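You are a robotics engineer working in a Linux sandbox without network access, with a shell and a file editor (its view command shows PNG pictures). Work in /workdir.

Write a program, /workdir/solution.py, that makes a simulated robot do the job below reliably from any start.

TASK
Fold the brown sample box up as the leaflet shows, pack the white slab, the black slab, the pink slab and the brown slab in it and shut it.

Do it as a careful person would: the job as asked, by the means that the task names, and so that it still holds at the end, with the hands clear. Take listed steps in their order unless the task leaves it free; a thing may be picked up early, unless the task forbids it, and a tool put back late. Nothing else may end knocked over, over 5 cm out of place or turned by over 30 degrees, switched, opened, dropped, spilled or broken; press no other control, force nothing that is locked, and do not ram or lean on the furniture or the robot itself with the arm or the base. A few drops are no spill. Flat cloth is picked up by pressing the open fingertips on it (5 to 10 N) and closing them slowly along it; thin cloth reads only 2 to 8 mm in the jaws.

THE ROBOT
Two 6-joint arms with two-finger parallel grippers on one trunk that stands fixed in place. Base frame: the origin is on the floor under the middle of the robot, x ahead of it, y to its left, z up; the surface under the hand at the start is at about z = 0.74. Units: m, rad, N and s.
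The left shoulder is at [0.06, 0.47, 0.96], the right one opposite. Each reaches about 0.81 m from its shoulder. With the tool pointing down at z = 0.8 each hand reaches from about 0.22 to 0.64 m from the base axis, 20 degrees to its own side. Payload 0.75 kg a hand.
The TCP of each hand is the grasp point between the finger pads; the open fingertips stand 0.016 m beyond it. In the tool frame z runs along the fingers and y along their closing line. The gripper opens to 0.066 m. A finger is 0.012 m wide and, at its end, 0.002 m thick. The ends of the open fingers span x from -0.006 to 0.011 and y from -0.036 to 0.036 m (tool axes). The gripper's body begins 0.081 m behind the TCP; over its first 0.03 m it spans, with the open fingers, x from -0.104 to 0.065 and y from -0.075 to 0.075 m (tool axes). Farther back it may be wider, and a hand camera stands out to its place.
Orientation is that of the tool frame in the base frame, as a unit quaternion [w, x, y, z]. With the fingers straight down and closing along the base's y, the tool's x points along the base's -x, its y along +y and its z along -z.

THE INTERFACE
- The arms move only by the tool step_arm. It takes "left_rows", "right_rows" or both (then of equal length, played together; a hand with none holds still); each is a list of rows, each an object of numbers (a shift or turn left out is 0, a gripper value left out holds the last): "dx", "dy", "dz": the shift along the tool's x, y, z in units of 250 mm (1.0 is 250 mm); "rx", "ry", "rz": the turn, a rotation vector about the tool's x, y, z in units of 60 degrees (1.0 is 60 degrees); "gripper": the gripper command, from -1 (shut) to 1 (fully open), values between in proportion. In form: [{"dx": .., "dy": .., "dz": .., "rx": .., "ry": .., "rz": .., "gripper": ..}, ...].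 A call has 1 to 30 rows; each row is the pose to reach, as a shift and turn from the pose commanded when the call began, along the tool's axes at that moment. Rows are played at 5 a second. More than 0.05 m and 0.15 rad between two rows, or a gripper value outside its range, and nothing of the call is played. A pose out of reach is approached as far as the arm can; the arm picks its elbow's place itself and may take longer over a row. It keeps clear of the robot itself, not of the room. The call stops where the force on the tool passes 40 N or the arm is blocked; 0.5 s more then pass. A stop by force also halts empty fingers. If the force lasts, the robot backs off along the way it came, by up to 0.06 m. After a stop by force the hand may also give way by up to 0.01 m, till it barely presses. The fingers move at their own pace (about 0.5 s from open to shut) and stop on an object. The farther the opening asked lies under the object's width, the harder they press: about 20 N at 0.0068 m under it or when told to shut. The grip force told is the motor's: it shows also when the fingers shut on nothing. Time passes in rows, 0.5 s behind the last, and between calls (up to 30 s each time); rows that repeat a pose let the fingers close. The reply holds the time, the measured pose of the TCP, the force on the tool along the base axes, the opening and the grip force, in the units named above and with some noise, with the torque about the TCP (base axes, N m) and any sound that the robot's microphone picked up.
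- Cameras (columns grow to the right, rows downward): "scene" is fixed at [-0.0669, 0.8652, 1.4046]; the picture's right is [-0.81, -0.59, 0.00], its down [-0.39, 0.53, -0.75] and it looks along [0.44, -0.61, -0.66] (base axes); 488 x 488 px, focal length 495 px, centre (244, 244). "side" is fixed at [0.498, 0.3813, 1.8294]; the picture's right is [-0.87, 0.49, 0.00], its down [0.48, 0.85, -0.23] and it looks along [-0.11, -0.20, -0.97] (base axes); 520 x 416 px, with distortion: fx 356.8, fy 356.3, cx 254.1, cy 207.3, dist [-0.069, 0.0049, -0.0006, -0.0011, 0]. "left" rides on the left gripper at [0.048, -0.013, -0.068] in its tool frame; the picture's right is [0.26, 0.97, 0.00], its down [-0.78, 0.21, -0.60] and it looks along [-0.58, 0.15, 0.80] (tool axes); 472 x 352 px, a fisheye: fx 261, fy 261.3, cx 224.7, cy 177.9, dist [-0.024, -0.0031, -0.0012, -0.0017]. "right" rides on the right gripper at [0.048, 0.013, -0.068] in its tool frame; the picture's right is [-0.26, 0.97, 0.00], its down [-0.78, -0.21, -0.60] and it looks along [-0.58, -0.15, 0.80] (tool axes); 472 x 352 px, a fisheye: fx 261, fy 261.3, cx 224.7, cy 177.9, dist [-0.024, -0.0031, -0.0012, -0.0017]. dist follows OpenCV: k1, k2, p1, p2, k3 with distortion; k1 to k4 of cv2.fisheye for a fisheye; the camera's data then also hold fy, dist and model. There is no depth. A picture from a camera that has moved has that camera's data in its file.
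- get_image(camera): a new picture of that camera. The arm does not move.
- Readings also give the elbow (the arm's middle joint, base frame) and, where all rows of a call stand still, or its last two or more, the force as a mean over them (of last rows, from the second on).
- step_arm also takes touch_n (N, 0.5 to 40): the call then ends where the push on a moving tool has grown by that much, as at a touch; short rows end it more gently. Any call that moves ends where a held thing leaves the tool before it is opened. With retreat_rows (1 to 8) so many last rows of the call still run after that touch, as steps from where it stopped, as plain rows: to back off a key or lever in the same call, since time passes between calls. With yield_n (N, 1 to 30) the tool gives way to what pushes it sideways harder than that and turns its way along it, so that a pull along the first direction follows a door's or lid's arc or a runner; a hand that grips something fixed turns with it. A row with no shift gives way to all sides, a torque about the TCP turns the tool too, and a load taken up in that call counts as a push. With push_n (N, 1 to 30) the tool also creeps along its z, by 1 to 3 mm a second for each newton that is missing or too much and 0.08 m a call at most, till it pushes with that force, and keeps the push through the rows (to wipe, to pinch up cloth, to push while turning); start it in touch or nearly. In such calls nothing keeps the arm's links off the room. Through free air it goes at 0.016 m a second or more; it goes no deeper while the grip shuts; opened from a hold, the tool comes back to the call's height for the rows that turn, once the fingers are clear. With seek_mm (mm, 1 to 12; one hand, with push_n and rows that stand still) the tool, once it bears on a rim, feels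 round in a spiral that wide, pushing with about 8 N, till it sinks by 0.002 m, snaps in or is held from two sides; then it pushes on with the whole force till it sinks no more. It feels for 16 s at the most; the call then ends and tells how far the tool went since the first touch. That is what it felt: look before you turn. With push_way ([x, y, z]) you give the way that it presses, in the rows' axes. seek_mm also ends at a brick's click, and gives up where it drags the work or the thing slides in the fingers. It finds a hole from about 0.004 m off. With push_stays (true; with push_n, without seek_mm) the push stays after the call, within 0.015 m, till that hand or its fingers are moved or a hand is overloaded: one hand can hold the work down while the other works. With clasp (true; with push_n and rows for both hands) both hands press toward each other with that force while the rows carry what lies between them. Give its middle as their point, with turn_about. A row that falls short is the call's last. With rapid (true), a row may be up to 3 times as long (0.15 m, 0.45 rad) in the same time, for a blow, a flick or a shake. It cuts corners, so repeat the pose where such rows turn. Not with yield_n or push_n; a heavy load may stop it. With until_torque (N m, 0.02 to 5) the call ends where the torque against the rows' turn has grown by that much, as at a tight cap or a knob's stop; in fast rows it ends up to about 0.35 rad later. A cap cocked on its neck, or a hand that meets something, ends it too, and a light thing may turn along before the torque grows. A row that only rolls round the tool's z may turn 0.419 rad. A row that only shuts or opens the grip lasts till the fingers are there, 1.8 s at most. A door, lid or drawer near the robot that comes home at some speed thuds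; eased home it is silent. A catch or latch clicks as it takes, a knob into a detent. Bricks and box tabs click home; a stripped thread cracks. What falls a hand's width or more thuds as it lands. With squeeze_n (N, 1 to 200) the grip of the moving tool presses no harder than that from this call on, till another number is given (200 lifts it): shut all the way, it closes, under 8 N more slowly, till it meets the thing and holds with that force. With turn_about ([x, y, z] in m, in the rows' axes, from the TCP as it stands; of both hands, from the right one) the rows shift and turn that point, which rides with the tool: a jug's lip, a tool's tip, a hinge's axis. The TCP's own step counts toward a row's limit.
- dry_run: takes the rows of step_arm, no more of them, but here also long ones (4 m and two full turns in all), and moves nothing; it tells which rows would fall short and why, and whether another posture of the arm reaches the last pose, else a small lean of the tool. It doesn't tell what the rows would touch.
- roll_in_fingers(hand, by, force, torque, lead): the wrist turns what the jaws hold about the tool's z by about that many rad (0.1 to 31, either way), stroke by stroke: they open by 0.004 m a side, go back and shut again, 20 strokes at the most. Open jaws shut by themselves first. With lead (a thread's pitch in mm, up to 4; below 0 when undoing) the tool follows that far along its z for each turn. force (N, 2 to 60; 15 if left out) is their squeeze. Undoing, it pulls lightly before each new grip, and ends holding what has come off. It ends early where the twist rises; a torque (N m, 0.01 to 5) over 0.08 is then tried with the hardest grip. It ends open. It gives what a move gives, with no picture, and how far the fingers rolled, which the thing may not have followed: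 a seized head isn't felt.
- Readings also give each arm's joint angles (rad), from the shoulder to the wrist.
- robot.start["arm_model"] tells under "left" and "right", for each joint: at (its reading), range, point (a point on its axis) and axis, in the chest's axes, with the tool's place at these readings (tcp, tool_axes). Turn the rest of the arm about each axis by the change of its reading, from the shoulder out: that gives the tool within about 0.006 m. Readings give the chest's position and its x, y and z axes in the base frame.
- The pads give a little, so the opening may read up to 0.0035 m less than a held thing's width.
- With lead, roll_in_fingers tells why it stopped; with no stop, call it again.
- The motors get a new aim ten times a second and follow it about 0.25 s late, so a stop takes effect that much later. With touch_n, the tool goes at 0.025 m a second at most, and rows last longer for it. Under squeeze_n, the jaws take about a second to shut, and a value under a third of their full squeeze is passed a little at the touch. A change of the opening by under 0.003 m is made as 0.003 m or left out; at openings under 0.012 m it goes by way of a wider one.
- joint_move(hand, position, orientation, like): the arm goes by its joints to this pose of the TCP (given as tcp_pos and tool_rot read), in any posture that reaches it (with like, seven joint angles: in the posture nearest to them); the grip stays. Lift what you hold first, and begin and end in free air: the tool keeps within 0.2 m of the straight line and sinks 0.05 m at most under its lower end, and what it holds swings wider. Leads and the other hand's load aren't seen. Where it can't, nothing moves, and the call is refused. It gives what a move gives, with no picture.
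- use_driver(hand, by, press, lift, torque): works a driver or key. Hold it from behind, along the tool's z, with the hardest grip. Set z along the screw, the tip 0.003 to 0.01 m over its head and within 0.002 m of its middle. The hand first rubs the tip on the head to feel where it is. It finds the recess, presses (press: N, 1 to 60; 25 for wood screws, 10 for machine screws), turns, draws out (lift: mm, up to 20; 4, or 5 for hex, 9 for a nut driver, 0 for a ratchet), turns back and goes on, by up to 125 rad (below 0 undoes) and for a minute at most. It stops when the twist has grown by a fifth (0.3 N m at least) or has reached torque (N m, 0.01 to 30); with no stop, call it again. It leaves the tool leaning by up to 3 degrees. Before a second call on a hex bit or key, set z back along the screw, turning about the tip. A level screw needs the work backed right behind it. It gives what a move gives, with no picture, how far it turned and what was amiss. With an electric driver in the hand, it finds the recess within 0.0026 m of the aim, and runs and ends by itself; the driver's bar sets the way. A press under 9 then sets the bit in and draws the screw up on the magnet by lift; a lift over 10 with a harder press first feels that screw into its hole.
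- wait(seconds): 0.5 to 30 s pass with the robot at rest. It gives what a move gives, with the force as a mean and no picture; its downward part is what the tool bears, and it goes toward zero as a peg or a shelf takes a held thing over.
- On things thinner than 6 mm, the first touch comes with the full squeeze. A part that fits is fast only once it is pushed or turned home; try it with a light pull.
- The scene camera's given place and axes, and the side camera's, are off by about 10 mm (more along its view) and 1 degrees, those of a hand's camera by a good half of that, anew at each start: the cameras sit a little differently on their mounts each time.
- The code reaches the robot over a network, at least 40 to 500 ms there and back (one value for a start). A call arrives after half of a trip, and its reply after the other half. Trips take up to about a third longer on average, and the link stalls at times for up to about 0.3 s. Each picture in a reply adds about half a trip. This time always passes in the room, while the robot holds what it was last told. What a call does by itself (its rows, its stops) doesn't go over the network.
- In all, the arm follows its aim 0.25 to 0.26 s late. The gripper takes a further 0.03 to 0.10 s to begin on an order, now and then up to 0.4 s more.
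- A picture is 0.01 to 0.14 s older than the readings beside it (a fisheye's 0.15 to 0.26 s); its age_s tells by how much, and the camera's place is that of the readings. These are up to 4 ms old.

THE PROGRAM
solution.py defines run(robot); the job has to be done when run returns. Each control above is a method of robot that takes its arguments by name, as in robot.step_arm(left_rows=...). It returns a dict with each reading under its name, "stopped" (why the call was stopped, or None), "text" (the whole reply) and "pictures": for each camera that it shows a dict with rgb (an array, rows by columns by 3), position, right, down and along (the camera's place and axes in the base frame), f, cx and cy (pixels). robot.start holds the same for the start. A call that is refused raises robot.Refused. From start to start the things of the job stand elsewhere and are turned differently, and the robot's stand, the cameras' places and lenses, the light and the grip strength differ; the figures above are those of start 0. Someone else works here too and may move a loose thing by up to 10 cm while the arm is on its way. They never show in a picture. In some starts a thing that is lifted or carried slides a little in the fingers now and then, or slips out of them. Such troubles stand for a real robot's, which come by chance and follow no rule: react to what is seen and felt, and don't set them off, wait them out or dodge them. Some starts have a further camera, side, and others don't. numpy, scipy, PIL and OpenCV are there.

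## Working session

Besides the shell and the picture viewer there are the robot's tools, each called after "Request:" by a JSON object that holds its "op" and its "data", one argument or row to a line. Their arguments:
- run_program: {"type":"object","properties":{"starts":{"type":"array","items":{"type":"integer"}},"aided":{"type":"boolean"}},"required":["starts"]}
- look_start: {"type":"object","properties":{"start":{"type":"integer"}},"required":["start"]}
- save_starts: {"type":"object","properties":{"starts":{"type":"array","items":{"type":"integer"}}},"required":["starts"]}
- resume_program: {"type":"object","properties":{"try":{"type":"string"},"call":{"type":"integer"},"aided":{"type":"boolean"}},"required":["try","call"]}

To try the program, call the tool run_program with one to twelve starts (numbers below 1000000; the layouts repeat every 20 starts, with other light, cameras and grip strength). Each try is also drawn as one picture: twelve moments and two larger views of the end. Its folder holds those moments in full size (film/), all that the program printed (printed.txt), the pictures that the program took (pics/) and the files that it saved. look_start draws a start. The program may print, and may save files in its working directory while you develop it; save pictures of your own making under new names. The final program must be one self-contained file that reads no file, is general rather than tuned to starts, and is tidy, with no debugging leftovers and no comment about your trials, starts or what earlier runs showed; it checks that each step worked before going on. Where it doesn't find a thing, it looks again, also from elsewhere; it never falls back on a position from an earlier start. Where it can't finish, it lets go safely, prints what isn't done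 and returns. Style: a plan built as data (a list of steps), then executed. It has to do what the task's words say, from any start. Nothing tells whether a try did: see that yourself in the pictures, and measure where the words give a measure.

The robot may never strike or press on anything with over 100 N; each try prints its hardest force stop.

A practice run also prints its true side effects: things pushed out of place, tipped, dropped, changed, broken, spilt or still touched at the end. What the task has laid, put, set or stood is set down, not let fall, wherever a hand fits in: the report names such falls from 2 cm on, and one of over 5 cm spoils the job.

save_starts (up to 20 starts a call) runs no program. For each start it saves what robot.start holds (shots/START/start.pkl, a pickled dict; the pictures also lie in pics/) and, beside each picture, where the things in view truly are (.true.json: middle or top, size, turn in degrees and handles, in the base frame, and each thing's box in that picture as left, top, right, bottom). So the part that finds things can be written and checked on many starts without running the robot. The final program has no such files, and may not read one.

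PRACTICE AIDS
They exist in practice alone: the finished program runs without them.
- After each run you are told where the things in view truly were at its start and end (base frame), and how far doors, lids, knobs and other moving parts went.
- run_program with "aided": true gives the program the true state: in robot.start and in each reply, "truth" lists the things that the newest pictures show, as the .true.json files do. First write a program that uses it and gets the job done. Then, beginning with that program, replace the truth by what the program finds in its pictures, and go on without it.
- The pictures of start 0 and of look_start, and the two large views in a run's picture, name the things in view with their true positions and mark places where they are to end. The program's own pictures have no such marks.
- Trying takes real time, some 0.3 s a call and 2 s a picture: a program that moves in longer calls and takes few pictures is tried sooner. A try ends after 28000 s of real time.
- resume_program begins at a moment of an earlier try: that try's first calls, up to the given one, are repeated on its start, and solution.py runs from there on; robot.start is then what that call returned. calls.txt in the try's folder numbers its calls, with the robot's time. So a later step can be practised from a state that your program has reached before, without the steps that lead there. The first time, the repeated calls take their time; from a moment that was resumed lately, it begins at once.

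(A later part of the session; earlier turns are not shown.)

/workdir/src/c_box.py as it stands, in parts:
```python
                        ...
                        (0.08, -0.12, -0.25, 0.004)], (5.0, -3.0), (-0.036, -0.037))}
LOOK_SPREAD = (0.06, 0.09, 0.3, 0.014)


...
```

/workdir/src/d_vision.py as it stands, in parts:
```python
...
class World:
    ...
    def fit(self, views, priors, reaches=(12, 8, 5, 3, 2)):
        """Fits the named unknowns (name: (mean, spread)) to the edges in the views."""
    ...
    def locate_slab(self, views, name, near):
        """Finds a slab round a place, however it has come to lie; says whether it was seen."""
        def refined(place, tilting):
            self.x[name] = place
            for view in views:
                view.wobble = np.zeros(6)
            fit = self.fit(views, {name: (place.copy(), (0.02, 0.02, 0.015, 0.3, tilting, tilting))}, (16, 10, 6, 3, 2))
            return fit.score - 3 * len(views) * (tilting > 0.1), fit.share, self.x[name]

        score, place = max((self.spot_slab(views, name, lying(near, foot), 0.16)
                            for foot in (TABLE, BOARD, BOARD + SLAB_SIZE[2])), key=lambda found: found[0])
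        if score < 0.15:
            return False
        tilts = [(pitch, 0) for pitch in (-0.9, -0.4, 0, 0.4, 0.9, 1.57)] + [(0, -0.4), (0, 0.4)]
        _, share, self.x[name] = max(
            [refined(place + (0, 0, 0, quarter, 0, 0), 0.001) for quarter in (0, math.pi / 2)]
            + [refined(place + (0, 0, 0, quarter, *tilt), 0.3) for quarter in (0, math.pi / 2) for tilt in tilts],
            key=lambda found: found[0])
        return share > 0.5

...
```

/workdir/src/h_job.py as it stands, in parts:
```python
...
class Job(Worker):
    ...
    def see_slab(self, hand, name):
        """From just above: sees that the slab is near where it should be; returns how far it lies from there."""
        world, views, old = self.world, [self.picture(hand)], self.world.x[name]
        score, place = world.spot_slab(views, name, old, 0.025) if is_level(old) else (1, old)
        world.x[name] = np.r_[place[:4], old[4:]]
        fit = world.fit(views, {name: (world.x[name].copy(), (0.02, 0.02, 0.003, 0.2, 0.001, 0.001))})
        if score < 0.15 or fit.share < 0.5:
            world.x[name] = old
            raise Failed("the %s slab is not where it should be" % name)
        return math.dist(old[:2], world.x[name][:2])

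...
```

```bash
cd /workdir; ./e.sh <<'E'
sub('h_job.py','if score < 0.15 or fit.share < 0.5:','if score < LEAST_LIKENESS or fit.share < 0.5:')
sub('d_vision.py','        if score < 0.15:\n','        if score < LEAST_LIKENESS:\n')
sub('c_box.py','LOOK_SPREAD = (0.06, 0.09, 0.3, 0.014)\n','LOOK_SPREAD, LEAST_LIKENESS = (0.06, 0.09, 0.3, 0.014), 0.2\n')
E
for s in 20 21 23 25 28 29 30 32 34 35 38 39; do echo "--- $s: $(grep '^==' runs/080_start$s/log.txt | sed 's/ (mark.*//' | sort | uniq -c | awk '$1>1' | tr -s ' ' | tr '\n' ';')"; grep "FAILED\|STOP" runs/080_start$s/log.txt | cut -c1-150; done; grep -n -A22 "fold the near wing in" runs/080_start39/log.txt | cut -c1-150 | head -50
```

```text
--- 20:  2 == raise the front wall;
--- 21:  2 == fetch the pink slab; 2 == raise the front wall;
  STOP@684 stopped in row 1 (right hand): the held thing left the tool; the commanded pose is now the measured one
  FAILED stopped in row 1 (right hand): the held thing left the tool; the commanded pose is now the measured one
--- 23:  2 == fetch the white slab; 2 == pack the white slab; 2 == raise the front wall;
  STOP@500 stopped in row 5 (left hand): the held thing left the tool; the commanded pose is now the measured one
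  FAILED the left hand's jaws stand at 0.0 mm
--- 25:  2 == raise the front wall;
  STOP@152 stopped in row 7 (left hand): the held thing left the tool; the commanded pose is now the measured one
  STOP@508 stopped in row 6 (left hand): the held thing left the tool; the commanded pose is now the measured one
  STOP@539 stopped in row 6 (left hand): the held thing left the tool; the commanded pose is now the measured one
--- 28:  2 == fetch the brown slab;
  FAILED the brown slab is not where it should be
--- 29:  2 == press the tabs home; 2 == raise the front wall;
  STOP@531 stopped in row 5 (left hand): the held thing left the tool; the commanded pose is now the measured one
--- 30: 
--- 32: 
  STOP@151 stopped in row 6 (left hand): the held thing left the tool; the commanded pose is now the measured one
--- 34:  2 == fold the near back ear in; 2 == raise the front wall;
--- 35:  2 == fold the near back ear in; 2 == press the tabs home; 2 == raise the front wall;
--- 38:  2 == fetch the white slab; 2 == raise the front wall;
  STOP@543 stopped in row 6 (left hand): the held thing left the tool; the commanded pose is now the measured one
  STOP@609 stopped in row 5 (right hand): the held thing left the tool; the commanded pose is now the measured one
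  FAILED stopped in row 5 (right hand): the held thing left the tool; the commanded pose is now the measured one
--- 39:  2 == fetch the white slab; 2 == fold the near wing in; 2 == raise the front wall;
  STOP@472 stopped in row 5 (left hand): the held thing left the tool; the commanded pose is now the measured one
  STOP@473 stopped (left hand): the held thing left the tool; the commanded pose is now the measured one
  FAILED stopped in row 5 (left hand): the held thing left the tool; the commanded pose is now the measured one
  STOP@494 stopped in row 6 (left hand): the held thing left the tool; the commanded pose is now the measured one
  STOP@589 stopped in row 9 (right hand): the held thing left the tool; the commanded pose is now the measured one
  FAILED stopped in row 9 (right hand): the held thing left the tool; the commanded pose is now the measured one
205:== fold the near wing in (mark 464, 1265 s)
206-  standoff#44 True [-0.8  0.   0.2] q0.95 | box 422,225 y-2 
207-  . e[0 1 0] F[ 5  0 -8] g34.0 | box 422,225 y-2 
208-  STOP@472 stopped in row 5 (left hand): the held thing left the tool; the commanded pose is now the measured one
209-  STOP@473 stopped (left hand): the held thing left the tool; the commanded pose is now the measured one
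210-  . e[0 0 0] F[-3  1 -2] g5.8 | box 424,224 y-1 t1 W-=60 
211-  . e[2 0 2] F[ 4 -1 -8] g5.8 | box 426,224 y-1 t3 W-=58 
212-  . e[1 1 2] F[ 0  2 -8] g19.8 | box 428,224 y-2 W-=44 
213-  find#45 [-5.   3.4 -3.7] | box 428,224 y-2 
214-  survey#46 q0.90 W-48 d[-1  1 -1]  | box 428,224 y-2 
215-  FAILED stopped in row 5 (left hand): the held thing left the tool; the commanded pose is now the measured one
216:== fold the near wing in (mark 489, 1309 s)
217-  standoff#47 True [0.2 0.3 0.4] q0.97 | box 428,224 y-2 
218-  . e[ 0 -1  1] F[ 1 -3  6] g33.0 | box 428,224 y-2 
219-  STOP@494 stopped in row 6 (left hand): the held thing left the tool; the commanded pose is now the measured one
220-  . e[-1  0  0] F[-10   3   2] g2.1/25 | box 432,224 y-2 t1 W-=75 
221-  . e[ 3 -1  5] F[-14  -3  17] g1.9/24 | box 429,230 y-2 t21 W-=89 
222-  . e[ 3 -1  4] F[-8  0 15] g1.9/25 | box 427,231 y-2 t21 W-=145 
223-  . e[ 2 -1  0] F[8 0 7] g11.4 | box 427,231 y-2 t21 W-=161 
224-  . e[-1 -1  0] F[5 0 6] g17.5 | box 427,231 y-2 t21 
225-  . e[-3  0 -2] F[ 7 -3  3] g26.4 | box 427,231 y-2 t21 W-=172 
226-  . e[-3  0  3] F[-14  -1  32] g27.4/5 | box 427,231 y-2 t21 
227-  . e[1 0 0] F[11 -1 -7] g29.1 | box 426,227 y-3 t16 W-=100 
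228-  . e[1 0 0] F[10  0 -2] g1.8/32 | box 429,228 y-2 t15 L=-4 W-=92 
229-  . e[-1  0 -2] F[ 0  1 -9] g1.8/33 | box 431,225 y-1 t1 B=25 
230-  . e[1 2 0] F[12 -3 -5] g1.8/33 | box 392,230 y1 t1 
231-  . e[ 0  1 -1] F[ 0  1 -9] g29.8 | box 391,230 y1 
232-  survey#48 q0.93 W-91 d[1 1 0]  | box 391,230 y1 
233-== fold the far wing in (mark 517, 1374 s)
234-  standoff#49 True [ 0.   0.3 -0. ] q0.96 | box 391,230 y1 
235-  . e[1 1 0] F[10 -2 -5] g34.8 | box 391,230 y1 
236-  . e[1 2 1] F[17 -2 -5] g1.9/32 | box 392,226 y1 t3 B=19 W+=74 
237-  . e[ 2 -1  3] F[12 -2 -1] g1.9/33 | box 393,231 y1 t15 W+=88 
238-  . e[3 0 2] F[ 3  2 12] g1.8/33 | box 396,234 y1 t20 L=0 W+=145 
```

```bash
cd /workdir/src; cat f_scripts.py
```

```text
# ---------------------------------------------------------------- scripts: the moves of each step
# A script takes the box as it stands, s (1 or -1: which way round the tool is), and the place to leave the box at.
# It returns its moves and the box as it should be afterwards.

CARD_HELD, EAR_HELD, WALL_HELD, SLAB_HELD = (0.0008, 0.006), (0.035, 0.05), (0.005, 0.016), (0.044, 0.054)
SIDE_PLACE = {-1: (0.422, 0.33, 0.0), 1: (0.37, 0.33, 0.0)}
EAR_PLACE = {-1: (0.43, 0.34, 0.0), 1: (0.37, 0.33, 0.0)}
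FRONT_PLACE = (0.36, 0.35, -0.05)
LID_PLACE = {-1: (0.425, 0.23, -0.02), 1: (0.385, 0.23, 0.0)}
PACK_PLACE = (0.375, 0.25, 0.0)
RELAY = lying((0.312, 0.08), TABLE)


def named(panel, sx):
    return panel + ("+" if sx > 0 else "-")


def sprung(angle):
    """What is left of a fold when the card has sprung back."""
    return 0.55 * (angle - 11)


def tool(z, y):
    return np.array([np.cross(y, z), y, z]).T


def at(tip, R, gap, finger=0, press=0.0):
    """The pose that puts the tip of a finger (1 or -1), or the middle between the tips (0), at a point."""
    return Pose(tip - R @ np.array([TIP_X, finger * gap / 2, TIP]), R, gap, press)


def before(pose, distance):
    return pose._replace(p=pose.p - pose.R[:, 2] * distance, press=0.0)


def raised(pose, height):
    return pose._replace(p=pose.p + EZ * height)


def arc(pose, crease, start, end, press=0.0):
    point, axis = crease
    turns = [turn(axis, a) for a in np.linspace(start, end, math.ceil(abs(end - start) / 5 + 1e-6) + 1)[1:]]
    return [Pose(point + M @ (pose.p - point), M @ pose.R, pose.gap, press) for M in turns]


def on_panel(box, s, name, spot, way):
    """The shut jaws on a panel's faces; the tips' spot and the fingers' way are given in the flat blank."""
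    R = box.frames[name][0]
    return at(box.on(name, spot), tool(R @ unit(flat(way)), s * R[:, 2]), 0.0)


def pinch(pose, gap, distance, holds=CARD_HELD):
    opened = pose._replace(gap=gap)
    return [Move([before(opened, distance), opened], step=0.01, exact=True), Move([pose] * 3, holds=holds)]


def held(path, holds=CARD_HELD):
    return Move(path, holds=holds)


def carried(pose, box, place):
    M = Rz(place[2] - box.place[2])
    return pose._replace(p=flat(place) + M @ (pose.p - flat(box.place)), R=M @ pose.R, press=0.0)


def release(pose, gap, distance):
    opened = pose._replace(gap=gap, press=0.0)
    return Move([opened, opened, before(opened, distance)])


def leave_at(place, box, moves, gap, distance=0.04):
    """The moves, then the box slid to its place and let go."""
    there = carried(moves[-1].path[-1], box, place)
    return moves + [Move([there], step=0.012, turn=0.05, holds=moves[-1].holds), release(there, gap, distance)]


def drag_blank(box, s, place):
    """Slides the blank along under the open fingertips. They slip a little and cannot turn it, so it goes to where
    its far side is in reach as it is turned."""
    place = np.array([0.35 + 0.065 * box.place[2], 0.29, box.place[2]])
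    pose = at(box.point(0, 0.05, CARD), tool(-EZ, s * box.way(0, 1)), OPEN)
    there = carried(pose, box, place + 0.15 * (place - box.place))
    return [Move([before(pose, 0.03), pose, pose._replace(press=11)], step=0.006),
            Move([there._replace(press=11)], step=0.008),
            Move([there, before(there, 0.03)])], box.changed(place=place)


def drag_by_side(box, s, place, sx):
    grip = on_panel(box, s, named("side", sx), (sx * 0.122, 0), (-sx, 0))
    return leave_at(place, box, pinch(grip, 0.025, 0.04), 0.02), box.changed(place=place)


def lift_side(box, s, place, sx, deeper=0.0):
    """The jaws take a back ear by its edges, one fingertip in the slit beside it, and roll the side up. The ear's
    outer edge, lying against the outer fingertip, is what brings the inner one to the slit. The card is only ever
    slid toward the robot: the other way the fingertips would dig in."""
    side, end, gap = named("side", sx), 0.109 if sx > 0 else 0.127, 0.046
    slid = box.shifted(sx * (end - 0.1175), 0)

    def astride(X, gap, lean, height, press):
        R = turn(box.way(0, sx), lean) @ tool(-EZ, s * box.way(sx, 0))
        return at(box.point(sx * X, 0.122, height), R, gap, 0, press)

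    if sx > 0:
        above, seat = astride(0.124, gap, 6, 0.003, 0), astride(end, gap, 0.3, -0.002 - deeper, 5)
        seeking = [Move([astride(0.124, gap, 6, 0.0025, 3), astride(0.111, gap, 6, 0.002 - deeper, 3)], step=0.003),
                   Move([astride(end, gap, 0.3, -deeper, 3), seat, seat], turn=0.02)]
    else:
        above, seat = astride(0.113, OPEN, 1.6, 0.002, 0), astride(end, gap, 0.3, -deeper, 4)
        seeking = [Move([astride(*X_gap, 1.6, 0.001 - deeper, 3.5)
                         for X_gap in np.linspace((0.113, OPEN), (end, gap), 7)]), Move([seat], turn=0.012)]
    roll = arc(astride(end, 0.0, 0.3, 0.0005, 0), slid.crease(side), 0, 52)
    roll = [raised(pose, 0.006 * (i + 1) / len(roll)) for i, pose in enumerate(roll)]
    loose = roll[-1]._replace(p=roll[-1].p + roll[-1].R[:, 1] * s * 0.003)
    return [Move([raised(above, 0.02), above], step=0.004), *seeking, held([seat._replace(gap=0.0)] * 2, EAR_HELD),
            held(roll, EAR_HELD), release(loose, 0.05, 0.04)], slid.changed({side: sprung(50)})


def scoop(box, s, name, width, slope, depth, lean=0, slack=0.006, holds=CARD_HELD):
    """The moves that close the jaws round a slanting panel's edge, so that it rises to the slope of the fingers."""
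    hinge, axis = box.crease(name)
    out = box.frames[PANELS[name][0]][0] @ flat(PANELS[name][2])
    up = turn(axis, slope) @ out
    under = np.cross(up, axis)
    R, now = turn(under, lean) @ tool(-up, s * under), min(box.angles[name], slope)
    deep = min(depth, ((hinge + turn(axis, now) @ out * width)[2] - TABLE - 0.004) / up[2])

    def closing(angle, slack=0.0):
        edge, slant = hinge + turn(axis, angle) @ out * width, math.radians(slope - angle)
        gap = min(OPEN, deep * abs(math.tan(slant)) + CARD / math.cos(slant) + 2 * slack)
        return at(edge - up * deep + under * (slack + CARD / 2 * math.cos(slant)), R, gap, s)

    start, path = closing(now, slack), [closing(angle) for angle in np.linspace(now, slope, 7)]
    return [Move([before(start, deep + 0.015), start], step=0.01, exact=True),
            Move(path + [path[-1]._replace(gap=0.0)] * 2, step=0.008, holds=holds)]


def raise_side(box, s, place, sx, lean):
    """Takes the lifted side by its very edge, and folds it so far that the jaws can get a deeper hold."""
    side, upright, edge_held = named("side", sx), 85, (CARD_HELD[0], 0.016)
    moves = scoop(box, s, side, 0.0503, upright, 0.016, lean, holds=edge_held)
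    grip, crease = moves[-1].path[-1], box.crease(side)
    moves += [held(arc(grip, crease, 0, 115 - upright) + arc(grip, crease, 115 - upright, 68 - upright), edge_held)]
    return moves + [release(moves[-1].path[-1], 0.036, 0.03)], box.changed({side: 45})


def fold_side(box, s, place, sx, lean):
    """Brings the box to its place and overfolds the side; it springs back a little less each time."""
    side, upright, moved = named("side", sx), 85, box.changed(place=SIDE_PLACE[sx])
    moves = scoop(box, s, side, 0.0503, upright, 0.023, lean)
    grip, crease = carried(moves[-1].path[-1], box, moved.place), moved.crease(side)
    cycle = arc(grip, crease, 78 - upright, 143 - upright, 3) + arc(grip, crease, 143 - upright, 78 - upright)
    moves += [Move([grip], step=0.012, turn=0.05, holds=CARD_HELD)] + [held(cycle)] * 4
    return leave_at(place, moved, moves, 0.03), box.changed({side: 78}, place)


def fold_ear(box, s, place, sx, sy):
    ear, most = named("back ear" if sy > 0 else "front ear", sx), 163
    grip, crease, now = on_panel(box, s, ear, (sx * 0.125, sy * 0.138), (-sx, 0)), box.crease(ear), box.angles[ear]
    moves = pinch(grip, 0.025, 0.03) + [held(arc(grip, crease, 0, most - now)),
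                                        held(arc(grip, crease, most - now, sprung(most) + 6 - now))]
    return leave_at(place, box, moves, 0.02), box.changed({ear: sprung(most)}, place)


def lift_front(box, s, place, sx):
    """Tips the box forward over the front crease by a front ear, so that the table lifts the front wall. Once the
    wall's spring holds the box against turning, the side and the ear are squared to make room for the wall."""
    side, ear, crease = named("side", sx), named("front ear", sx), box.crease("front")
    way = box.frames[ear][0].T @ -EZ

    def tipped(angle, press):
        square = np.interp(angle, (0, 14, 28, 42), (0, 0.12, 0.65, 1))
        shape = box.changed({name: box.angles[name] + square * (most - box.angles[name])
                             for name, most in ((side, 90), (ear, 92))})
        return arc(on_panel(shape, s, ear, (sx * 0.112, -0.116), way), crease, 0, -angle, press)[-1]

    moves = pinch(tipped(0, 0), 0.025, 0.04) + [held([tipped(angle, 5) for angle in range(0, 57, 4)]),
                                                held([tipped(angle, 4) for angle in range(52, -1, -4)])]
    return leave_at(place, box, moves, 0.02), box.changed({"front": sprung(53)}, place)


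def raise_front(box, s, place):
    """Takes the lifted front wall from its free end and folds it up against the ears; not so far if the jaws cannot
    yet get well past the wall top's crease."""
    slope, crease, most = 42, box.crease("front"), 104 if box.angles["front"] > 27 else 90
    moves = scoop(box, s, "front", 0.107, slope, 0.074)
    grip = moves[-1].path[-1]
    moves += [held(arc(grip, crease, 0, most - slope, 2)), held(arc(grip, crease, most - slope, 50 - slope))]
    return leave_at(place, box, moves, 0.02, 0.08), box.changed({"front": sprung(most - 10)}, place)


def on_inner_wall(box, s, angles, along, lean, gap, finger=0, press=0.0):
    """The tips, or one tip, `along` the inner wall with front wall, wall top and inner wall at these angles."""
    shape = box.changed(zip(("front", "rim", "inner"), angles))
    R = shape.frames["inner"][0]
    tip = shape.on("inner", (0, PANELS["inner"][1][1] - along)) - R[:, 2] * abs(finger) * CARD / 2
    return at(tip, turn(box.way(-1, 0), lean) @ tool(-EZ, s * box.way(0, -1)), gap, s * finger, press)


def curled(box, s, start, end, along):
    """The box all but hangs from the jaws: any weight on it would keep the front wall from rising."""
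    return [raised(on_inner_wall(box, s, angles, along, sum(angles) - 90, 0.0), 0.003 * (angles[0] > 62))
            for angles in np.linspace(start, end, 9)[1:]]


def front_angles(box):
    return [box.angles[name] for name in ("front", "rim", "inner")]


def fold_rim(box, s, place):
    """Grips across the inner wall's crease, so that only the wall top's crease can bend, and curls it over."""
    along, now = -0.0045, front_angles(box)
    grip = on_inner_wall(box, s, now, along, sum(now) - 90, 0.0)
    keys = [now, (88, 12, 0), (90, 71, 0), (50, 33, 2)]
    moves = pinch(grip, 0.02, 0.065) + [held(curled(box, s, a, b, along)) for a, b in zip(keys, keys[1:])]
    return moves + [release(moves[-1].path[-1], 0.02, 0.065)], box.changed({"front": 46, "rim": 31, "inner": 0})


def fold_inner_wall(box, s, place):
    """Curls the wall over the ears, which draws the box a little toward it, and changes from the outer finger to the
    inner one while holding the wall down. The front wall must not lean inward meanwhile: it would wedge the sides.
    The inner finger swings the inner wall down, and the jaws squeeze it against the front wall. Leaning one way
    lifts its tabs over the floor; leaning the other way pushes them into their slots."""
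    now, near, far = front_angles(box), 0.025, 0.038
    drawn = box.shifted(0, -0.007)
    on_wall = partial(on_inner_wall, drawn, s)

    def swung(angle, along, clear, press):
        gap = 0.0083 + along * math.cos(math.radians(angle)) + CARD / 2 * math.sin(math.radians(angle)) + clear
        return on_wall((89, 88, angle + 3), along, 0, gap, -1, press)

    def astride(height, lean, gap, press=0.0):
        R = turn(box.way(-1, 0), lean) @ tool(-EZ, s * box.way(0, -1))
        return at(drawn.point(0, -0.098, height), R, gap, s, press)

    def squeezing(*poses, unless=None):
        return Move([pose._replace(gap=0.0) for pose in poses], step=0.003, turn=0.04, unless=unless)

    def together(arm):
        return arm.gap < 0.0125

    return pinch(on_inner_wall(box, s, now, near, sum(now) - 90, 0.0), 0.024, 0.045) + [
        held(curled(box, s, now, (87, 65, 11), near)),
        Move([on_wall((88, 64, 13), near, 70, 0.014, 1, 4)] * 2),
        Move([on_wall((87, 79, 12), near, 35, 0.030, 1, 6), on_wall((87, 86, 13), near, -15, 0.036, 1, 8)],
             in_step=True),
        Move([on_wall((87, 86, 13), near, -15, 0.013, 1, 8)], step=0.0018, in_step=True),
        Move([on_wall((87, 86, 13), near, 7, 0.013, 1, 8), on_wall((87, 88, 14), far, 20, 0.013, -1, 7)]),
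        Move([on_wall((87, 88, 14), far, 20, OPEN, -1, 7)], step=0.0018, in_step=True),
        Move([on_wall((88, 88, 20), far, 0, OPEN, -1, 7)], step=0.003),
        Move([swung(26, far, 0.011, 6), swung(38, far, 0.006, 6)], step=0.003, in_step=True),
        Move([swung(50, 0.040, 0.003, 6), swung(60, 0.043, 0.002, 5)], step=0.003, in_step=True),
        squeezing(*[astride(0.015, 2, gap, 2) for gap in (0.028, 0.024, 0.022, 0.022)]),
        *[squeezing(astride(0.015, lean, 0.016, 2), unless=together) for lean in (-4, -9, 6, -9, 6, -9)],
        squeezing(astride(0.015, 0, 0.010, 5), astride(0.014, 10, 0.010, 10), astride(0.012, 18, 0.010, 12)),
        Move([astride(0.011, 15, 0.025, 6)] * 2, step=0.001),
        Move([astride(0.022, 9, 0.032)], step=0.004, in_step=True),
        release(astride(0.024, 9, 0.032), OPEN, 0.05),
    ], drawn.changed(LOCKED)


def press_rim(box, s, place):
    """Presses the wall top with both fingertips till the tabs click into their slots."""
    pose = at(box.point(0, -0.0925, 0.055), tool(-EZ, s * box.way(1, 0)), OPEN)
    return [Move([before(pose, 0.02), pose], step=0.01),
            Move([pose._replace(press=10)] * 2), Move([pose._replace(press=21)] * 2),
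            Move([pose, before(pose, 0.03)])], box.changed({"rim": 90, "inner": 90})


def raise_back(box, s, place):
    """Tips the box backward over the back crease by its front wall, with the crease just off the table."""
    grip, crease = at(box.point(0, -0.093, 0.018), tool(-EZ, s * box.way(0, -1)), 0.0), box.crease("back")
    tipping = [raised(pose, 0.004) for pose in arc(grip, crease, 0, -90)]
    stages = [tipping[:9], tipping[8:11], tipping[10:13], tipping[12:], tipping[::-1] + [grip]]
    moves = pinch(grip, 0.035, 0.05, WALL_HELD) + [held(stage + stage[-1:], WALL_HELD) for stage in stages]
    return leave_at(place, box, moves, 0.04, 0.05), box.changed({**LOCKED, "back": 23}, place)


def raise_wing(box, s, place, sx):
    wing = named("wing", sx)
    grip = on_panel(box, s, wing, (sx * 0.110, 0.290), (-sx * 0.05, -1))
    crease, now = box.crease(wing), box.angles[wing]
    moves = pinch(grip, 0.035, 0.04) + [held(arc(grip, crease, 0, 95 - now)),
                                        held(arc(grip, crease, 95 - now, 46 - now))]
    return moves + [release(moves[-1].path[-1], 0.025, 0.04)], box.changed({wing: 44})


def overfold(box, s, place, sx):
    """Lays the lid on the table and folds a wing as far as the jaws can. Then the jaws open and the hand rises
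    upright, while the outer fingertip presses the wing flat."""
    wing, depth = named("wing", sx), 0.014
    slope = max(78, box.angles[wing])

    def pose(lift, angle, hand, gap=0.0, press=0.0):
        shape = box.changed({"back": box.angles["back"] * lift, "lid": box.angles["lid"] * lift, wing: angle})
        R = shape.frames[wing][0]
        tip = shape.on(wing, (sx * (0.130 - depth), 0.24)) - R[:, 2] * bool(gap) * CARD / 2
        R = turn(shape.crease(wing)[1], hand - angle) @ tool(-sx * R[:, 0], -s * R[:, 2])
        return at(tip, R, gap, s * bool(gap), press)

    moves = scoop(box, s, wing, 0.0432, slope, depth, slack=0.011) + [
        held([pose(1 - k, angle, angle) for k, angle in np.linspace((0, slope), (1, 90), 7)[1:]]),
        held([pose(0, angle, angle, 0.0, 3) for angle in np.linspace(90, 145, 12)[1:]]),
        Move([pose(0, 158, 141, 0.012, 9)], step=0.004, in_step=True),
        Move([pose(0, 163, 115, 0.018, 9)], step=0.004, in_step=True),
        Move([pose(0, 170, 92, 0.028, 9)], step=0.004, in_step=True),
        Move([pose(0, 180, 92, 0.028, 10)] * 2, step=0.004),
        Move([pose(0, angle, 92, 0.028, press) for angle, press in ((165, 6), (145, 4), (125, 2), (105, 1))], step=0.006),
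        held([pose(0, 92, 92)] * 3),
        held([pose(k, 92, 92) for k in np.linspace(0, 1, 6)[1:]])]
    return leave_at(place, box, moves, 0.03), box.changed({wing: 91}, place)


def raise_flap(box, s, place):
    """Folds the flap only so far that it can be tucked in: its spring is what will keep the lid shut."""
    slope, most, crease = max(30, box.angles["flap"]), 120, box.crease("flap")
    moves = scoop(box, s, "flap", 0.0432, slope, 0.02, slack=0.012)
    grip = moves[-1].path[-1]
    moves += [held(arc(grip, crease, 0, most - slope)), held(arc(grip, crease, most - slope, sprung(most) + 6 - slope))]
    return leave_at(place, box, moves, 0.03), box.changed({"flap": sprung(most)}, place)


def lay_lid_back(box, s, place):
    """Takes a lid that has sprung open by its flap and lays it back, which folds the flap anew."""
    names = ("back", "lid", "flap")
    now, rest = [box.angles[name] for name in names], (14, 20, sprung(120))

    def grips(start, end):
        return [on_panel(box.changed(zip(names, angles)), s, "flap", (0, 0.353), (0, -1))
                for angles in np.linspace(start, end, 9)]

    keys = [now, (3, now[1], 110 - now[1]), (0, 8, 120), np.add(rest, (0, 0, 6))]
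    moves = pinch(grips(now, now)[0], 0.04, 0.04) + [held(grips(a, b)) for a, b in zip(keys, keys[1:])]
    return moves + [release(moves[-1].path[-1], 0.03, 0.04)], box.changed(zip(names, rest))


def press_lid(box, s, place):
    pose = at(box.point(0, -0.06, 0.056), tool(-EZ, s * box.way(1, 0)), OPEN)
    return [Move([before(pose, 0.06), pose], step=0.006), Move([pose._replace(press=10)] * 3),
            Move([pose, raised(pose, 0.02)], step=0.005), Move([raised(pose, 0.21)])], box.changed(SHUT)


def shut_lid(box, s, place):
    """The rear finger pushes the lid over. Then the fingertips pinch the flap's crease, so that the flap is tucked
    under without the box being shoved, and lead it in. The lid is pressed home."""
    side, (back, lid, flap) = box.way(1, 0), (box.angles[name] for name in ("back", "lid", "flap"))

    def pushing(back, lid, lean=0, gap=OPEN, press=0.0, behind=0.0, up=0.020):
        corner = box.changed({"back": back, "lid": lid}).crease("flap")[0]
        slope = np.clip(90, back + lid, back + lid + flap)
        tip = corner + turn(side, slope) @ box.way(0, -up, -CARD / 2 - behind)
        return at(tip, turn(side, lean + min(0, slope - 90)) @ tool(-EZ, s * box.way(0, 1)), gap, s, press)

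    def tucking(back, lid, flap, down, up=0.024):
        span = turn(side, back + lid) @ (box.way(0, up, CARD / 2) + turn(side, flap) @ box.way(0, down, -CARD / 2))
        lean = math.degrees(math.atan2(-span[2], span @ box.way(0, -1)))
        return pushing(back, lid, lean, np.linalg.norm(span), up=up)

    def gently(*poses):
        return Move(list(poses), step=0.003, turn=0.04, in_step=True)

    start, home = pushing(back, lid, behind=0.014), pushing(88, 92, 0, 0.05)
    return [Move([before(start, 0.07), start], step=0.015),
            Move([pushing(angle, lid) for angle in np.linspace(back, 88, 10)], step=0.015),
            Move([pushing(88, angle) for angle in np.linspace(lid, 72, 12)], step=0.015),
            Move([tucking(88, 72, flap - 15, 0.034, 0.020), tucking(86, 74, flap - 10, 0.036)], step=0.005),
            gently(tucking(86, 74, flap, 0.036), tucking(84, 76, 82, 0.034)),
            gently(tucking(83, 78, 108, 0.029, 0.022)),
            gently(tucking(83, 83, 108, 0.029, 0.022)),
            gently(tucking(84, 86, 102, 0.022, 0.022)),
            Move([pushing(88, 84, 20, 0.042), pushing(88, 86, 0, 0.05)], step=0.004, in_step=True),
            Move([home._replace(press=6), home._replace(press=10), home._replace(press=10)], step=0.004),
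            Move([home, raised(home, 0.02)], step=0.005),
            Move([raised(home, 0.21)._replace(gap=OPEN)])], box.changed(SHUT)


def across_slab(place, s, lean, roll):
    """The shut jaws across a slab's short side, leaning about its short and its long axis."""
    short, long, up = (slab_axes(place) * np.sign([1, *slab_axes(place)[2, [2, 2]]])).T
    R = turn(short, lean) @ turn(long, roll) @ tool(-up, s * short)
    return at(place[:3] + up * (0.001 + abs(roll) / 3000) + R[:, 2] * 0.005, R, 0.0)


def take_slab(place, clear, s, lean, roll):
    """Grips a slab and lifts its foot to the height `clear`."""
    grip = across_slab(place, s, lean, roll)
    return pinch(grip, OPEN, 0.065, SLAB_HELD) + [Move([raised(grip, max(0.005, clear - foot_of(place)))], step=0.012, holds=SLAB_HELD)]


def set_slab(goal, clear, s, lean, roll):
    """Carries the slab over to the goal and lowers it bit by bit till it is borne."""
    def borne(arm):
        return arm.force[2] > 7

    down = across_slab(goal, s, lean, roll)
    return [Move([raised(down, clear - foot_of(goal))], step=0.02, holds=SLAB_HELD),
            Move([raised(down, 0.010)], step=0.008, holds=SLAB_HELD),
            *[Move([raised(down, height)], unless=borne) for height in (0.006, 0.003, 0.0, -0.003)],
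            release(raised(down, 0.005), 0.06, 0.065)]
```

```bash
cd /workdir/src; cat a_kin.py b_motion.py; cat mk.sh b.py
```

```text
"""Folds the sample box as its leaflet shows, packs the four slabs and shuts the lid.

The left hand does the folding; the right hand brings each slab within its reach. The job is a list of steps (PLAN).
Each step is a script of moves, worked out from a model of the box that is fitted to the hand camera's pictures, and
each is checked in new pictures before the next begins. Lengths are in m; the angles of creases are in degrees.
"""
import math
import re
from collections import Counter, namedtuple
from functools import partial
from itertools import product
from types import SimpleNamespace

import cv2
import numpy as np
from scipy.ndimage import gaussian_filter1d, minimum_filter1d
from scipy.optimize import least_squares
from scipy.spatial.transform import Rotation

EX, EY, EZ = np.eye(3)
NONE = np.zeros(3)
HANDS = ("left", "right")
TABLE = 0.740


class Failed(Exception):
    """A try at a step went wrong."""


class NoRoom(Failed):
    """The arm cannot do a thing where the thing stands."""


class Lost(Exception):
    """A thing cannot be found."""


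# ---------------------------------------------------------------- geometry

def rot(v):
    return Rotation.from_rotvec(v).as_matrix()


def rotvec(R):
    return Rotation.from_matrix(R).as_rotvec()


def turn(axis, degrees):
    return rot(np.asarray(axis, float) * math.radians(degrees))


def Rx(a):
    c, s = math.cos(a), math.sin(a)
    return np.array([[1, 0, 0], [0, c, -s], [0, s, c]])


def Ry(a):
    c, s = math.cos(a), math.sin(a)
    return np.array([[c, 0, s], [0, 1, 0], [-s, 0, c]])


def Rz(a):
    c, s = math.cos(a), math.sin(a)
    return np.array([[c, -s, 0], [s, c, 0], [0, 0, 1]])


def unit(v):
    return np.asarray(v, float) / np.linalg.norm(v)


def flat(xy, z=0.0):
    return np.array([xy[0], xy[1], z])


def wrapped(angle, period=2 * math.pi):
    return (angle + period / 2) % period - period / 2


# ---------------------------------------------------------------- the arms' kinematics

SHOULDER = {"left": np.array([0.06, 0.47, 0.96]), "right": np.array([0.06, -0.47, 0.96])}
SIGNS = {"left": np.array([-1, 1, 1, -1, 1, -1]), "right": np.array([1, 1, 1, 1, 1, 1])}
UPPER, FORE, HAND, CRANK = 0.3059, 0.300, 0.1997, 0.1959
LIMITS = np.array([[-3.05, 3.05], [-1.81, 1.22], [0.04, 3.10], [-3.05, 3.05], [-1.83, 2.19], [-3.05, 3.05]])


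def chain(hand, q):
    """TCP place, tool axes, and the joints' points and axes; q: six angles in the right arm's signs."""
    R1 = Rz(q[0])
    shoulder = SHOULDER[hand]
    elbow = shoulder + R1 @ Ry(q[1] + CRANK)[:, 2] * UPPER
    R3 = R1 @ Ry(q[1] + q[2])
    wrist = elbow + R3[:, 2] * FORE
    R4 = R3 @ Rz(q[3])
    R6 = R4 @ Ry(q[4]) @ Rz(q[5])
    points = np.array([shoulder, shoulder, elbow, wrist, wrist, wrist])
    axes = np.array([EZ, R1[:, 1], R1[:, 1], R3[:, 2], R4[:, 1], R6[:, 2]])
    return wrist + R6[:, 2] * HAND, R6, points, axes


def fk(hand, q):
    return chain(hand, q)[:2]


def jacobian(hand, q):
    p, _, points, axes = chain(hand, q)
    return np.vstack([np.cross(axes, p - points).T, axes.T])


def ik(hand, p, R):
    """The two elbow-up postures that give a pose, whatever the joints' ranges; none if it is too far away."""
    w = p - R[:, 2] * HAND - SHOULDER[hand]
    d = np.linalg.norm(w)
    if not 0.1 < d < UPPER + FORE - 0.002:
        return []
    q0 = math.atan2(w[1], w[0])
    lean = math.atan2(math.hypot(w[0], w[1]), w[2])
    q1 = lean - math.acos((UPPER ** 2 + d * d - FORE ** 2) / (2 * UPPER * d)) - CRANK
    q2 = math.pi - math.acos((UPPER ** 2 + FORE ** 2 - d * d) / (2 * UPPER * FORE)) + CRANK
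    M = (Rz(q0) @ Ry(q1 + q2)).T @ R
    q4 = math.atan2(math.hypot(M[0, 2], M[1, 2]), M[2, 2])
    q3, q5 = math.atan2(M[1, 2], M[0, 2]), math.atan2(M[2, 1], -M[2, 0])
    return [np.array([q0, q1, q2, q3, q4, q5]),
            np.array([q0, q1, q2, wrapped(q3 + math.pi), -q4, wrapped(q5 + math.pi)])]


def leeway(q):
    """How far the postures keep from the ends of the joints' ranges."""
    return np.minimum(q - LIMITS[:, 0], LIMITS[:, 1] - q).min()


def joints_of(reply, hand):
    return np.delete(np.array(reply[hand + "_joint angles"], float), 2) * SIGNS[hand]


def pose_of(reply, hand):
    w, x, y, z = reply[hand + "_tool_rot"]
    return np.array(reply[hand + "_tcp_pos"], float), Rotation.from_quat([x, y, z, w]).as_matrix()


# ---------------------------------------------------------------- moving

TIP, TIP_X, OPEN = 0.016, 0.0027, 0.066
# How far each joint rests from its command (rad): at no load, and more for each m of the links' levers.
SAG = np.array([[0, -0.0017, -0.002, -0.0004, -0.0005, -0.001], [0, -0.0214, -0.0073, -0.08, -0.025, 0]])
FRICTION = np.array([[0.0025, 0.0085, 0.0059, 0.0015, 0.004, 0.0033], [0, 0.0112, 0.002, 0, 0, 0]])
LINK_WEIGHTS = np.array([[0, 1, 0, 0, 0, 0], [0, 1, 1, 0, 0, 0], [0, 1.3, 1.3, 1.3, 1.3, 0]])
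STIFFNESS = np.array([80.0, 180.0, 330.0, 20.0, 50.0, 20.0])
ROW_KEYS = ("dx", "dy", "dz", "rx", "ry", "rz")
FINGERS = np.array([(TIP_X, y, TIP) for y in (-0.003, 0.003)] + list(product((-0.02, 0.025), (-0.021, 0.021), [-0.04])))
GRIPPER = np.array([(0.06, 0, -0.06)] + list(product((-0.104, 0.065), (-0.075, 0.075), (-0.081, -0.111))))
NEAREST_X, PLATFORM_TOP, FARTHEST_X = 0.188, 0.868, 0.575

# A pose of the tool, with the jaws' gap and the force that the fingertips are to press down with.
Pose = namedtuple("Pose", "p R gap press", defaults=(0.0,))
# Poses to pass through: the longest step and turn per row, the squeeze, whether the jaws are to wait for the arm,
# the range that the gap has to lie in afterwards, whether the last pose is to be met exactly, and a test of the
# arm's readings that makes the move needless.
Move = namedtuple("Move", "path step turn squeeze in_step holds exact unless",
                  defaults=(0.025, 0.11, 200, False, None, False, None))
Row = namedtuple("Row", "q gap press side command")


def between(a, b, step, angle):
    """Poses from a to b, without a."""
    w = rotvec(b.R @ a.R.T)
    n = max(1, math.ceil(max(np.linalg.norm(b.p - a.p) / step, np.linalg.norm(w) / angle,
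                             abs(b.press - a.press) / 5) - 1e-6))
    return [Pose(a.p + (b.p - a.p) * s, rot(w * s) @ a.R, a.gap + (b.gap - a.gap) * s,
                 a.press + (b.press - a.press) * s) for s in np.arange(1, n + 1) / n]


def hull(pose):
    """Points round the gripper, the two fingertips first."""
    return np.vstack([FINGERS + np.sign(FINGERS) * EY * pose.gap / 2, GRIPPER]) @ pose.R.T + pose.p


def on_platform(pose):
    """How far the gripper would reach into the robot's own platform."""
    x, _, z = hull(pose).T
    return max(0, np.max(np.minimum(NEAREST_X - x, PLATFORM_TOP - z)))


def cramped(pose):
    """How far the gripper would reach into the table, or into where the leaflet may stand."""
    x, y, z = hull(pose).T
    return max(0, TABLE + 0.003 - z[2:].min(), np.max(np.minimum(x - FARTHEST_X - 0.35 * (z - TABLE), y + 0.03)))


def levers(hand, q):
    """The weighted levers of upper arm, forearm and hand about each joint."""
    p, _, points, axes = chain(hand, q)
    middles = (points[1:4] + np.vstack([points[2:4], p])) / 2
    return np.sum(np.cross(axes, points - middles[:, None])[..., 2] * LINK_WEIGHTS, 0)


class Arm:
    """One arm's aim, and the command that makes its soft joints come to rest on that aim."""

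    def __init__(self, hand, reply, world):
        self.hand, self.world = hand, world
        self.read(reply)
        self.bias, self.nudge = np.zeros((2, 6)), np.zeros(6)
        self.last = self.row(Row(self.q, self.gap, 0.0, np.zeros(6), None), self.q, self.gap, 0.0)

    def read(self, reply):
        self.q = joints_of(reply, self.hand)
        self.gap, self.force = reply[self.hand + "_finger_gap"], reply[self.hand + "_wrist_force"]

    def pose_at(self, q, gap, press=0.0):
        """Where the tool truly is when the joints read q."""
        error = self.world.x[self.hand]
        p, R = fk(self.hand, q + error[:6])
        return Pose(p + error[6:9], R, gap, press)

    @property
    def aim(self):
        return self.pose_at(*self.last[:3])

    def postures(self, pose):
        error = self.world.x[self.hand]
        return [q - error[:6] for q in ik(self.hand, pose.p - error[6:9], pose.R)]

    def solve(self, pose, near):
        q = min(self.postures(pose), key=lambda q: np.sum(wrapped(q - near) ** 2), default=None)
        if q is None:
            raise Failed("the %s hand cannot reach %s" % (self.hand, pose.p.round(3)))
        return near + wrapped(q - near)

    def bend(self, pose, q):
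        """The joints that come nearest to the pose with the forearm's roll as it is in q."""
        q, free, weight = q.copy(), [0, 1, 2, 4, 5], np.array([100.0] * 3 + [1.0] * 3)
        for _ in range(5):
            here = self.pose_at(q, pose.gap)
            miss = np.r_[pose.p - here.p, rotvec(pose.R @ here.R.T)] * weight
            q[free] += np.linalg.lstsq(jacobian(self.hand, q)[:, free] * weight[:, None], miss, rcond=None)[0]
        return q

    def follow(self, poses, start):
        """The joints along the poses; where the wrist comes straight, it passes through instead of whirling."""
        qs = [start]
        for pose in poses:
            qs.append(self.solve(pose, qs[-1]))
        bends = np.array(qs)[:, 4]
        if np.abs(bends).min() > 0.13 and bends[0] * bends[-1] > 0:
            return qs[1:]
        end = min(self.postures(poses[-1]), key=lambda q: abs(wrapped(q[3] - start[3])))
        roll = wrapped(end[3] - start[3]) * np.clip(abs(end[4]) / 0.1 - 1, 0, 1)
        share = np.cumsum([np.linalg.norm(a[:3] - b[:3]) + 1e-6 for a, b in zip(qs, qs[1:])])
        qs = [start]
        for pose, s in zip(poses, share / share[-1]):
            qs.append(self.bend(pose, np.r_[qs[-1][:3], start[3] + roll * s, qs[-1][4:]]))
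        return qs[1:]

    def track(self, move, pose, q):
        """The poses and joints of a move's rows, spaced more closely if a joint would have to hurry."""
        def spaced(factor):
            poses = [p for a, b in zip([pose] + move.path, move.path)
                     for p in between(a, b, move.step / factor, move.turn / factor)]
            return poses, self.follow(poses, q)

        poses, qs = spaced(1)
        hurry = np.abs(np.diff([q] + qs, axis=0)).max() / 0.25
        return (poses, qs) if hurry < 1 else spaced(min(4, 2 * hurry))

    def awkwardness(self, moves, start):
        """How badly the moves suit the arm when it begins them in this posture."""
        poses, qs = [moves[0].path[0]], [start]
        try:
            for move in moves:
                more_poses, more_qs = self.track(move, poses[-1], qs[-1])
                poses, qs = poses + more_poses, qs + more_qs
        except Failed:
            return math.inf
        qs = np.array(qs)
        if leeway(qs) < 0.03:
            return math.inf
        astray = max(np.linalg.norm(self.pose_at(q, 0).R - pose.R) for q, pose in zip(qs, poses))
        barred = max(on_platform(Pose(*fk(self.hand, q), pose.gap)) for q, pose in zip(qs, poses))
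        return (2000 * barred + 100 * max(map(cramped, poses)) + 10 * astray + 5 * max(0, 0.3 - leeway(qs))
                + 2 * max(0, 0.35 - np.abs(qs[:, 4]).min()) + 5 * max(0, 0.5 - qs[:, 2].min())
                + 0.2 * np.abs(qs[:, 3]).max() + 0.1 * np.abs(qs[:, 5]).max())

    def easiest(self, scripts, easy=0.0):
        """The awkwardness, index and first posture of the first easy list of moves, or else of the easiest."""
        best = (math.inf, None, None)
        for index, moves in enumerate(scripts):
            for q in self.postures(moves[0].path[0]):
                best = min(best, (self.awkwardness(moves, q), index, q), key=lambda option: option[0])
            if best[0] < easy:
                break
        return best

    def row(self, last, q, gap, press):
        side = np.clip(last.side + (q - last.q) / 0.002, -1, 1)
        load = jacobian(self.hand, q).T @ np.r_[-EZ, np.cross(fk(self.hand, q)[1][:, 2] * TIP, -EZ)] * press
        lever = levers(self.hand, q)
        sag, friction = self.bias + [SAG[0] + SAG[1] * lever, FRICTION[0] + FRICTION[1] * np.abs(lever)]
        return Row(q, gap, press, side, fk(self.hand, q + self.nudge + sag + friction * side + load / STIFFNESS))

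    def rows(self, move):
        rows = [self.last]
        for pose, q in zip(*self.track(move, self.aim, self.last.q)):
            old = rows[-1]
            for count in range(max(1, math.ceil(np.abs(q - old.q).max() / 0.25)), 100):
                new = [old]
                for s in np.arange(1, count + 1) / count:
                    new.append(self.row(new[-1], *(a + (b - a) * s for a, b in zip(old, (q, pose.gap, pose.press)))))
                if all(np.linalg.norm(a.command[0] - b.command[0]) < 0.04
                       and np.linalg.norm(rotvec(a.command[1] @ b.command[1].T)) < 0.14 for a, b in zip(new, new[1:])):
                    break
            rows += new[1:]
        if move.in_step:
            return [row._replace(gap=before.gap) for before, row in zip(rows, rows[1:] + rows[-1:])]
        return rows[1:]

    def trim(self, gain=0.25):
        """In free air: learns what is left between aim and reading, for the way that each joint has just gone."""
        left = np.clip(self.last.q - self.q, -0.02, 0.02) * (np.abs(self.last.side) > 0.9)
        self.bias = self.bias + gain / 2 * np.array([left, left * self.last.side])


class Body:
    """Moves the arms."""

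    def __init__(self, robot, world):
        self.robot, self.reply, self.clicks = robot, robot.start, 0
        self.arms = {hand: Arm(hand, robot.start, world) for hand in HANDS}

    def call(self, control, **arguments):
        try:
            self.reply = getattr(self.robot, control)(**arguments)
        except self.robot.Refused as refusal:
            raise Failed(str(refusal))
        for arm in self.arms.values():
            arm.read(self.reply)
        self.clicks += " ".join(re.findall(r"heard:.*", self.reply["text"])).count("click")
        return self.reply

    def play(self, hand, move):
        """Makes the move; it has failed if the arm is stopped or the jaws do not hold what they should."""
        arm = self.arms[hand]
        if move.unless and move.unless(arm):
            return
        rows, restarts = arm.rows(move), 0
        while rows:
            p0, R0 = arm.last.command
            part = [dict(zip(ROW_KEYS, np.r_[R0.T @ (p - p0) / 0.25, rotvec(R0.T @ R) / math.radians(60)].tolist()),
                         gripper=float(np.clip(2 * gap / OPEN - 1, -1, 1))) for _, gap, _, _, (p, R) in rows[:30]]
            reply = self.call("step_arm", squeeze_n=move.squeeze, **{hand + "_rows": part})
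            short = re.search(r"out of reach.*", reply["text"])
            trouble = reply["stopped"] or (short and short.group(0))
            found = re.search(r"row (\d+)", reply["stopped"] or "")
            done = min(int(found.group(1)), len(part)) if found else len(part)
            arm.last, rows = rows[done - 1], rows[done - bool(trouble):]
            if trouble:
                restarts += 1
                if ("left the tool" not in trouble or restarts > 4 or move.holds and arm.gap < move.holds[0]
                        or self.set_out(hand, arm.last)["stopped"]):
                    arm.last = arm.last._replace(q=arm.q, press=0.0, command=pose_of(self.reply, hand))
                    raise Failed(trouble)
        if move.holds and not move.holds[0] < arm.gap < move.holds[1]:
            raise Failed("the %s hand's jaws stand at %.1f mm" % (hand, arm.gap * 1000))
        if move.exact:
            self.home_in(hand)

    def home_in(self, hand):
        """In free air: corrects the command till the readings show the fingertips at their aim."""
        arm = self.arms[hand]
        aim = arm.aim
        for _ in range(3):
            if np.linalg.norm(hull(arm.pose_at(arm.q, aim.gap))[:2] - hull(aim)[:2], axis=1).max() < 0.0012:
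                break
            left = arm.last.q - arm.q
            arm.nudge = np.clip(arm.nudge + left * (left * arm.last.side > 0), -0.012, 0.012)
            arm.last = arm.last._replace(q=arm.q)
            self.play(hand, Move([aim]))

    def set_out(self, hand, row):
        """Commands a row by the joints, whatever was commanded before."""
        position, axes = row.command
        return self.call("joint_move", hand=hand, position=position.tolist(),
                         orientation=np.roll(Rotation.from_matrix(axes).as_quat(), 1).tolist(),
                         like=np.insert(row.q * SIGNS[hand], 2, 0).tolist())

    def travel(self, hand, q):
        """Goes through free air to a posture, straight in the joints."""
        arm = self.arms[hand]
        arm.nudge = np.zeros(6)
        row = arm.row(arm.last, q, arm.last.gap, 0.0)
        reply = self.set_out(hand, row)
        arm.last = row
        if reply["stopped"] or np.abs(wrapped(arm.q - q)).max() > 0.3:
            arm.last = row._replace(q=arm.q, command=pose_of(reply, hand) if reply["stopped"] else row.command)
            raise Failed(reply["stopped"] or "the %s arm took another posture" % hand)
#!/bin/bash
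# mk.sh 'python body' [run mark]...
cd /workdir/src
echo "$1" > x_exp.py; shift
python3 b.py x_exp.py "$@"
import sys,glob,base64,pickle,py_compile,os
# usage: b.py exp.py [run mark]...   |   b.py final
os.chdir('/workdir/src')
src=''.join(open(f).read() for f in sorted(glob.glob('[a-z]_*.py')) if not f.startswith(('t_','x_')))
if sys.argv[1]!='final':
    states=[]
    for run,mark in zip(sys.argv[2::2],sys.argv[3::2]):
        f=sorted(glob.glob('../runs/%s/mark_%s.pkl'%(run,mark)))[-1]
        states.append(base64.b64encode(open(f,'rb').read()))
    src+='\nSTATE = %r\n'%states+open('dev.py').read()+open(sys.argv[1]).read()
open('../solution.py','w').write(src)
py_compile.compile('../solution.py',doraise=True)
```

```bash
cd /workdir; grep -c "" runs/0[4-8]*/log.txt | awk -F: '{s+=$2} END {print s}'; grep -B2 -A3 "standoff.*False" runs/0[5-8]*/log.txt | cut -c1-170 | head -70; echo; grep "not where it should\|jaws stand at 0.0" runs/0[6-8]*/log.txt | cut -c1-140; ls runs/080_start23 | grep -v "^mark\|^views"; cat runs/080_start23/printed.txt
```

```text
12479
runs/070_start2/log.txt-  survey#24 q0.85 BE+78 d[-3  0 -1] S++4 FE++10 FE-+12 BE--19 | box 376,333 y5 
runs/070_start2/log.txt-== fold the near back ear in (mark 256, 656 s)
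runs/070_start2/log.txt:  standoff#25 False [0. 0. 0.] q0.70 | box 376,333 y5 
runs/070_start2/log.txt-  find#26 [-2.6  0.2 -1.7] | box 376,333 y5 
runs/070_start2/log.txt-  survey#27 q0.97  d[0 1 0] FE-+11 | box 376,333 y5 
runs/070_start2/log.txt-  FAILED the box is not where it was

runs/070_start13/log.txt:  FAILED the left hand's jaws stand at 0.0 mm
runs/070_start18/log.txt:  FAILED the left hand's jaws stand at 0.0 mm
runs/070_start18/log.txt:  FAILED the left hand's jaws stand at 0.0 mm
runs/070_start2/log.txt:  FAILED the left hand's jaws stand at 0.0 mm
runs/074_start10/log.txt:  FAILED the left hand's jaws stand at 0.0 mm
runs/074_start10/log.txt:  FAILED the left hand's jaws stand at 0.0 mm
runs/074_start14/log.txt:  FAILED the left hand's jaws stand at 0.0 mm
runs/074_start14/log.txt:  FAILED the left hand's jaws stand at 0.0 mm
runs/074_start14/log.txt:  FAILED the left hand's jaws stand at 0.0 mm
runs/074_start15/log.txt:  FAILED the left hand's jaws stand at 0.0 mm
runs/074_start15/log.txt:  FAILED the left hand's jaws stand at 0.0 mm
runs/074_start16/log.txt:  FAILED the left hand's jaws stand at 0.0 mm
runs/074_start16/log.txt:  FAILED the left hand's jaws stand at 0.0 mm
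runs/074_start17/log.txt:  FAILED the brown slab is not where it should be
runs/074_start3/log.txt:  FAILED the left hand's jaws stand at 0.0 mm
runs/074_start5/log.txt:  FAILED the left hand's jaws stand at 0.0 mm
runs/074_start5/log.txt:  FAILED the left hand's jaws stand at 0.0 mm
runs/074_start5/log.txt:  FAILED the left hand's jaws stand at 0.0 mm
runs/074_start6/log.txt:  FAILED the left hand's jaws stand at 0.0 mm
runs/080_start23/log.txt:  FAILED the left hand's jaws stand at 0.0 mm
runs/080_start28/log.txt:  FAILED the brown slab is not where it should be
calls.txt
film
film.png
joints.pkl
log.txt
pics
printed.txt
solution.py
Trouble at 'pack the white slab': @630 the left hand's jaws stand at 0.0 mm
STOPPED the brown slab is not to be seen
836 calls 1904 s
```

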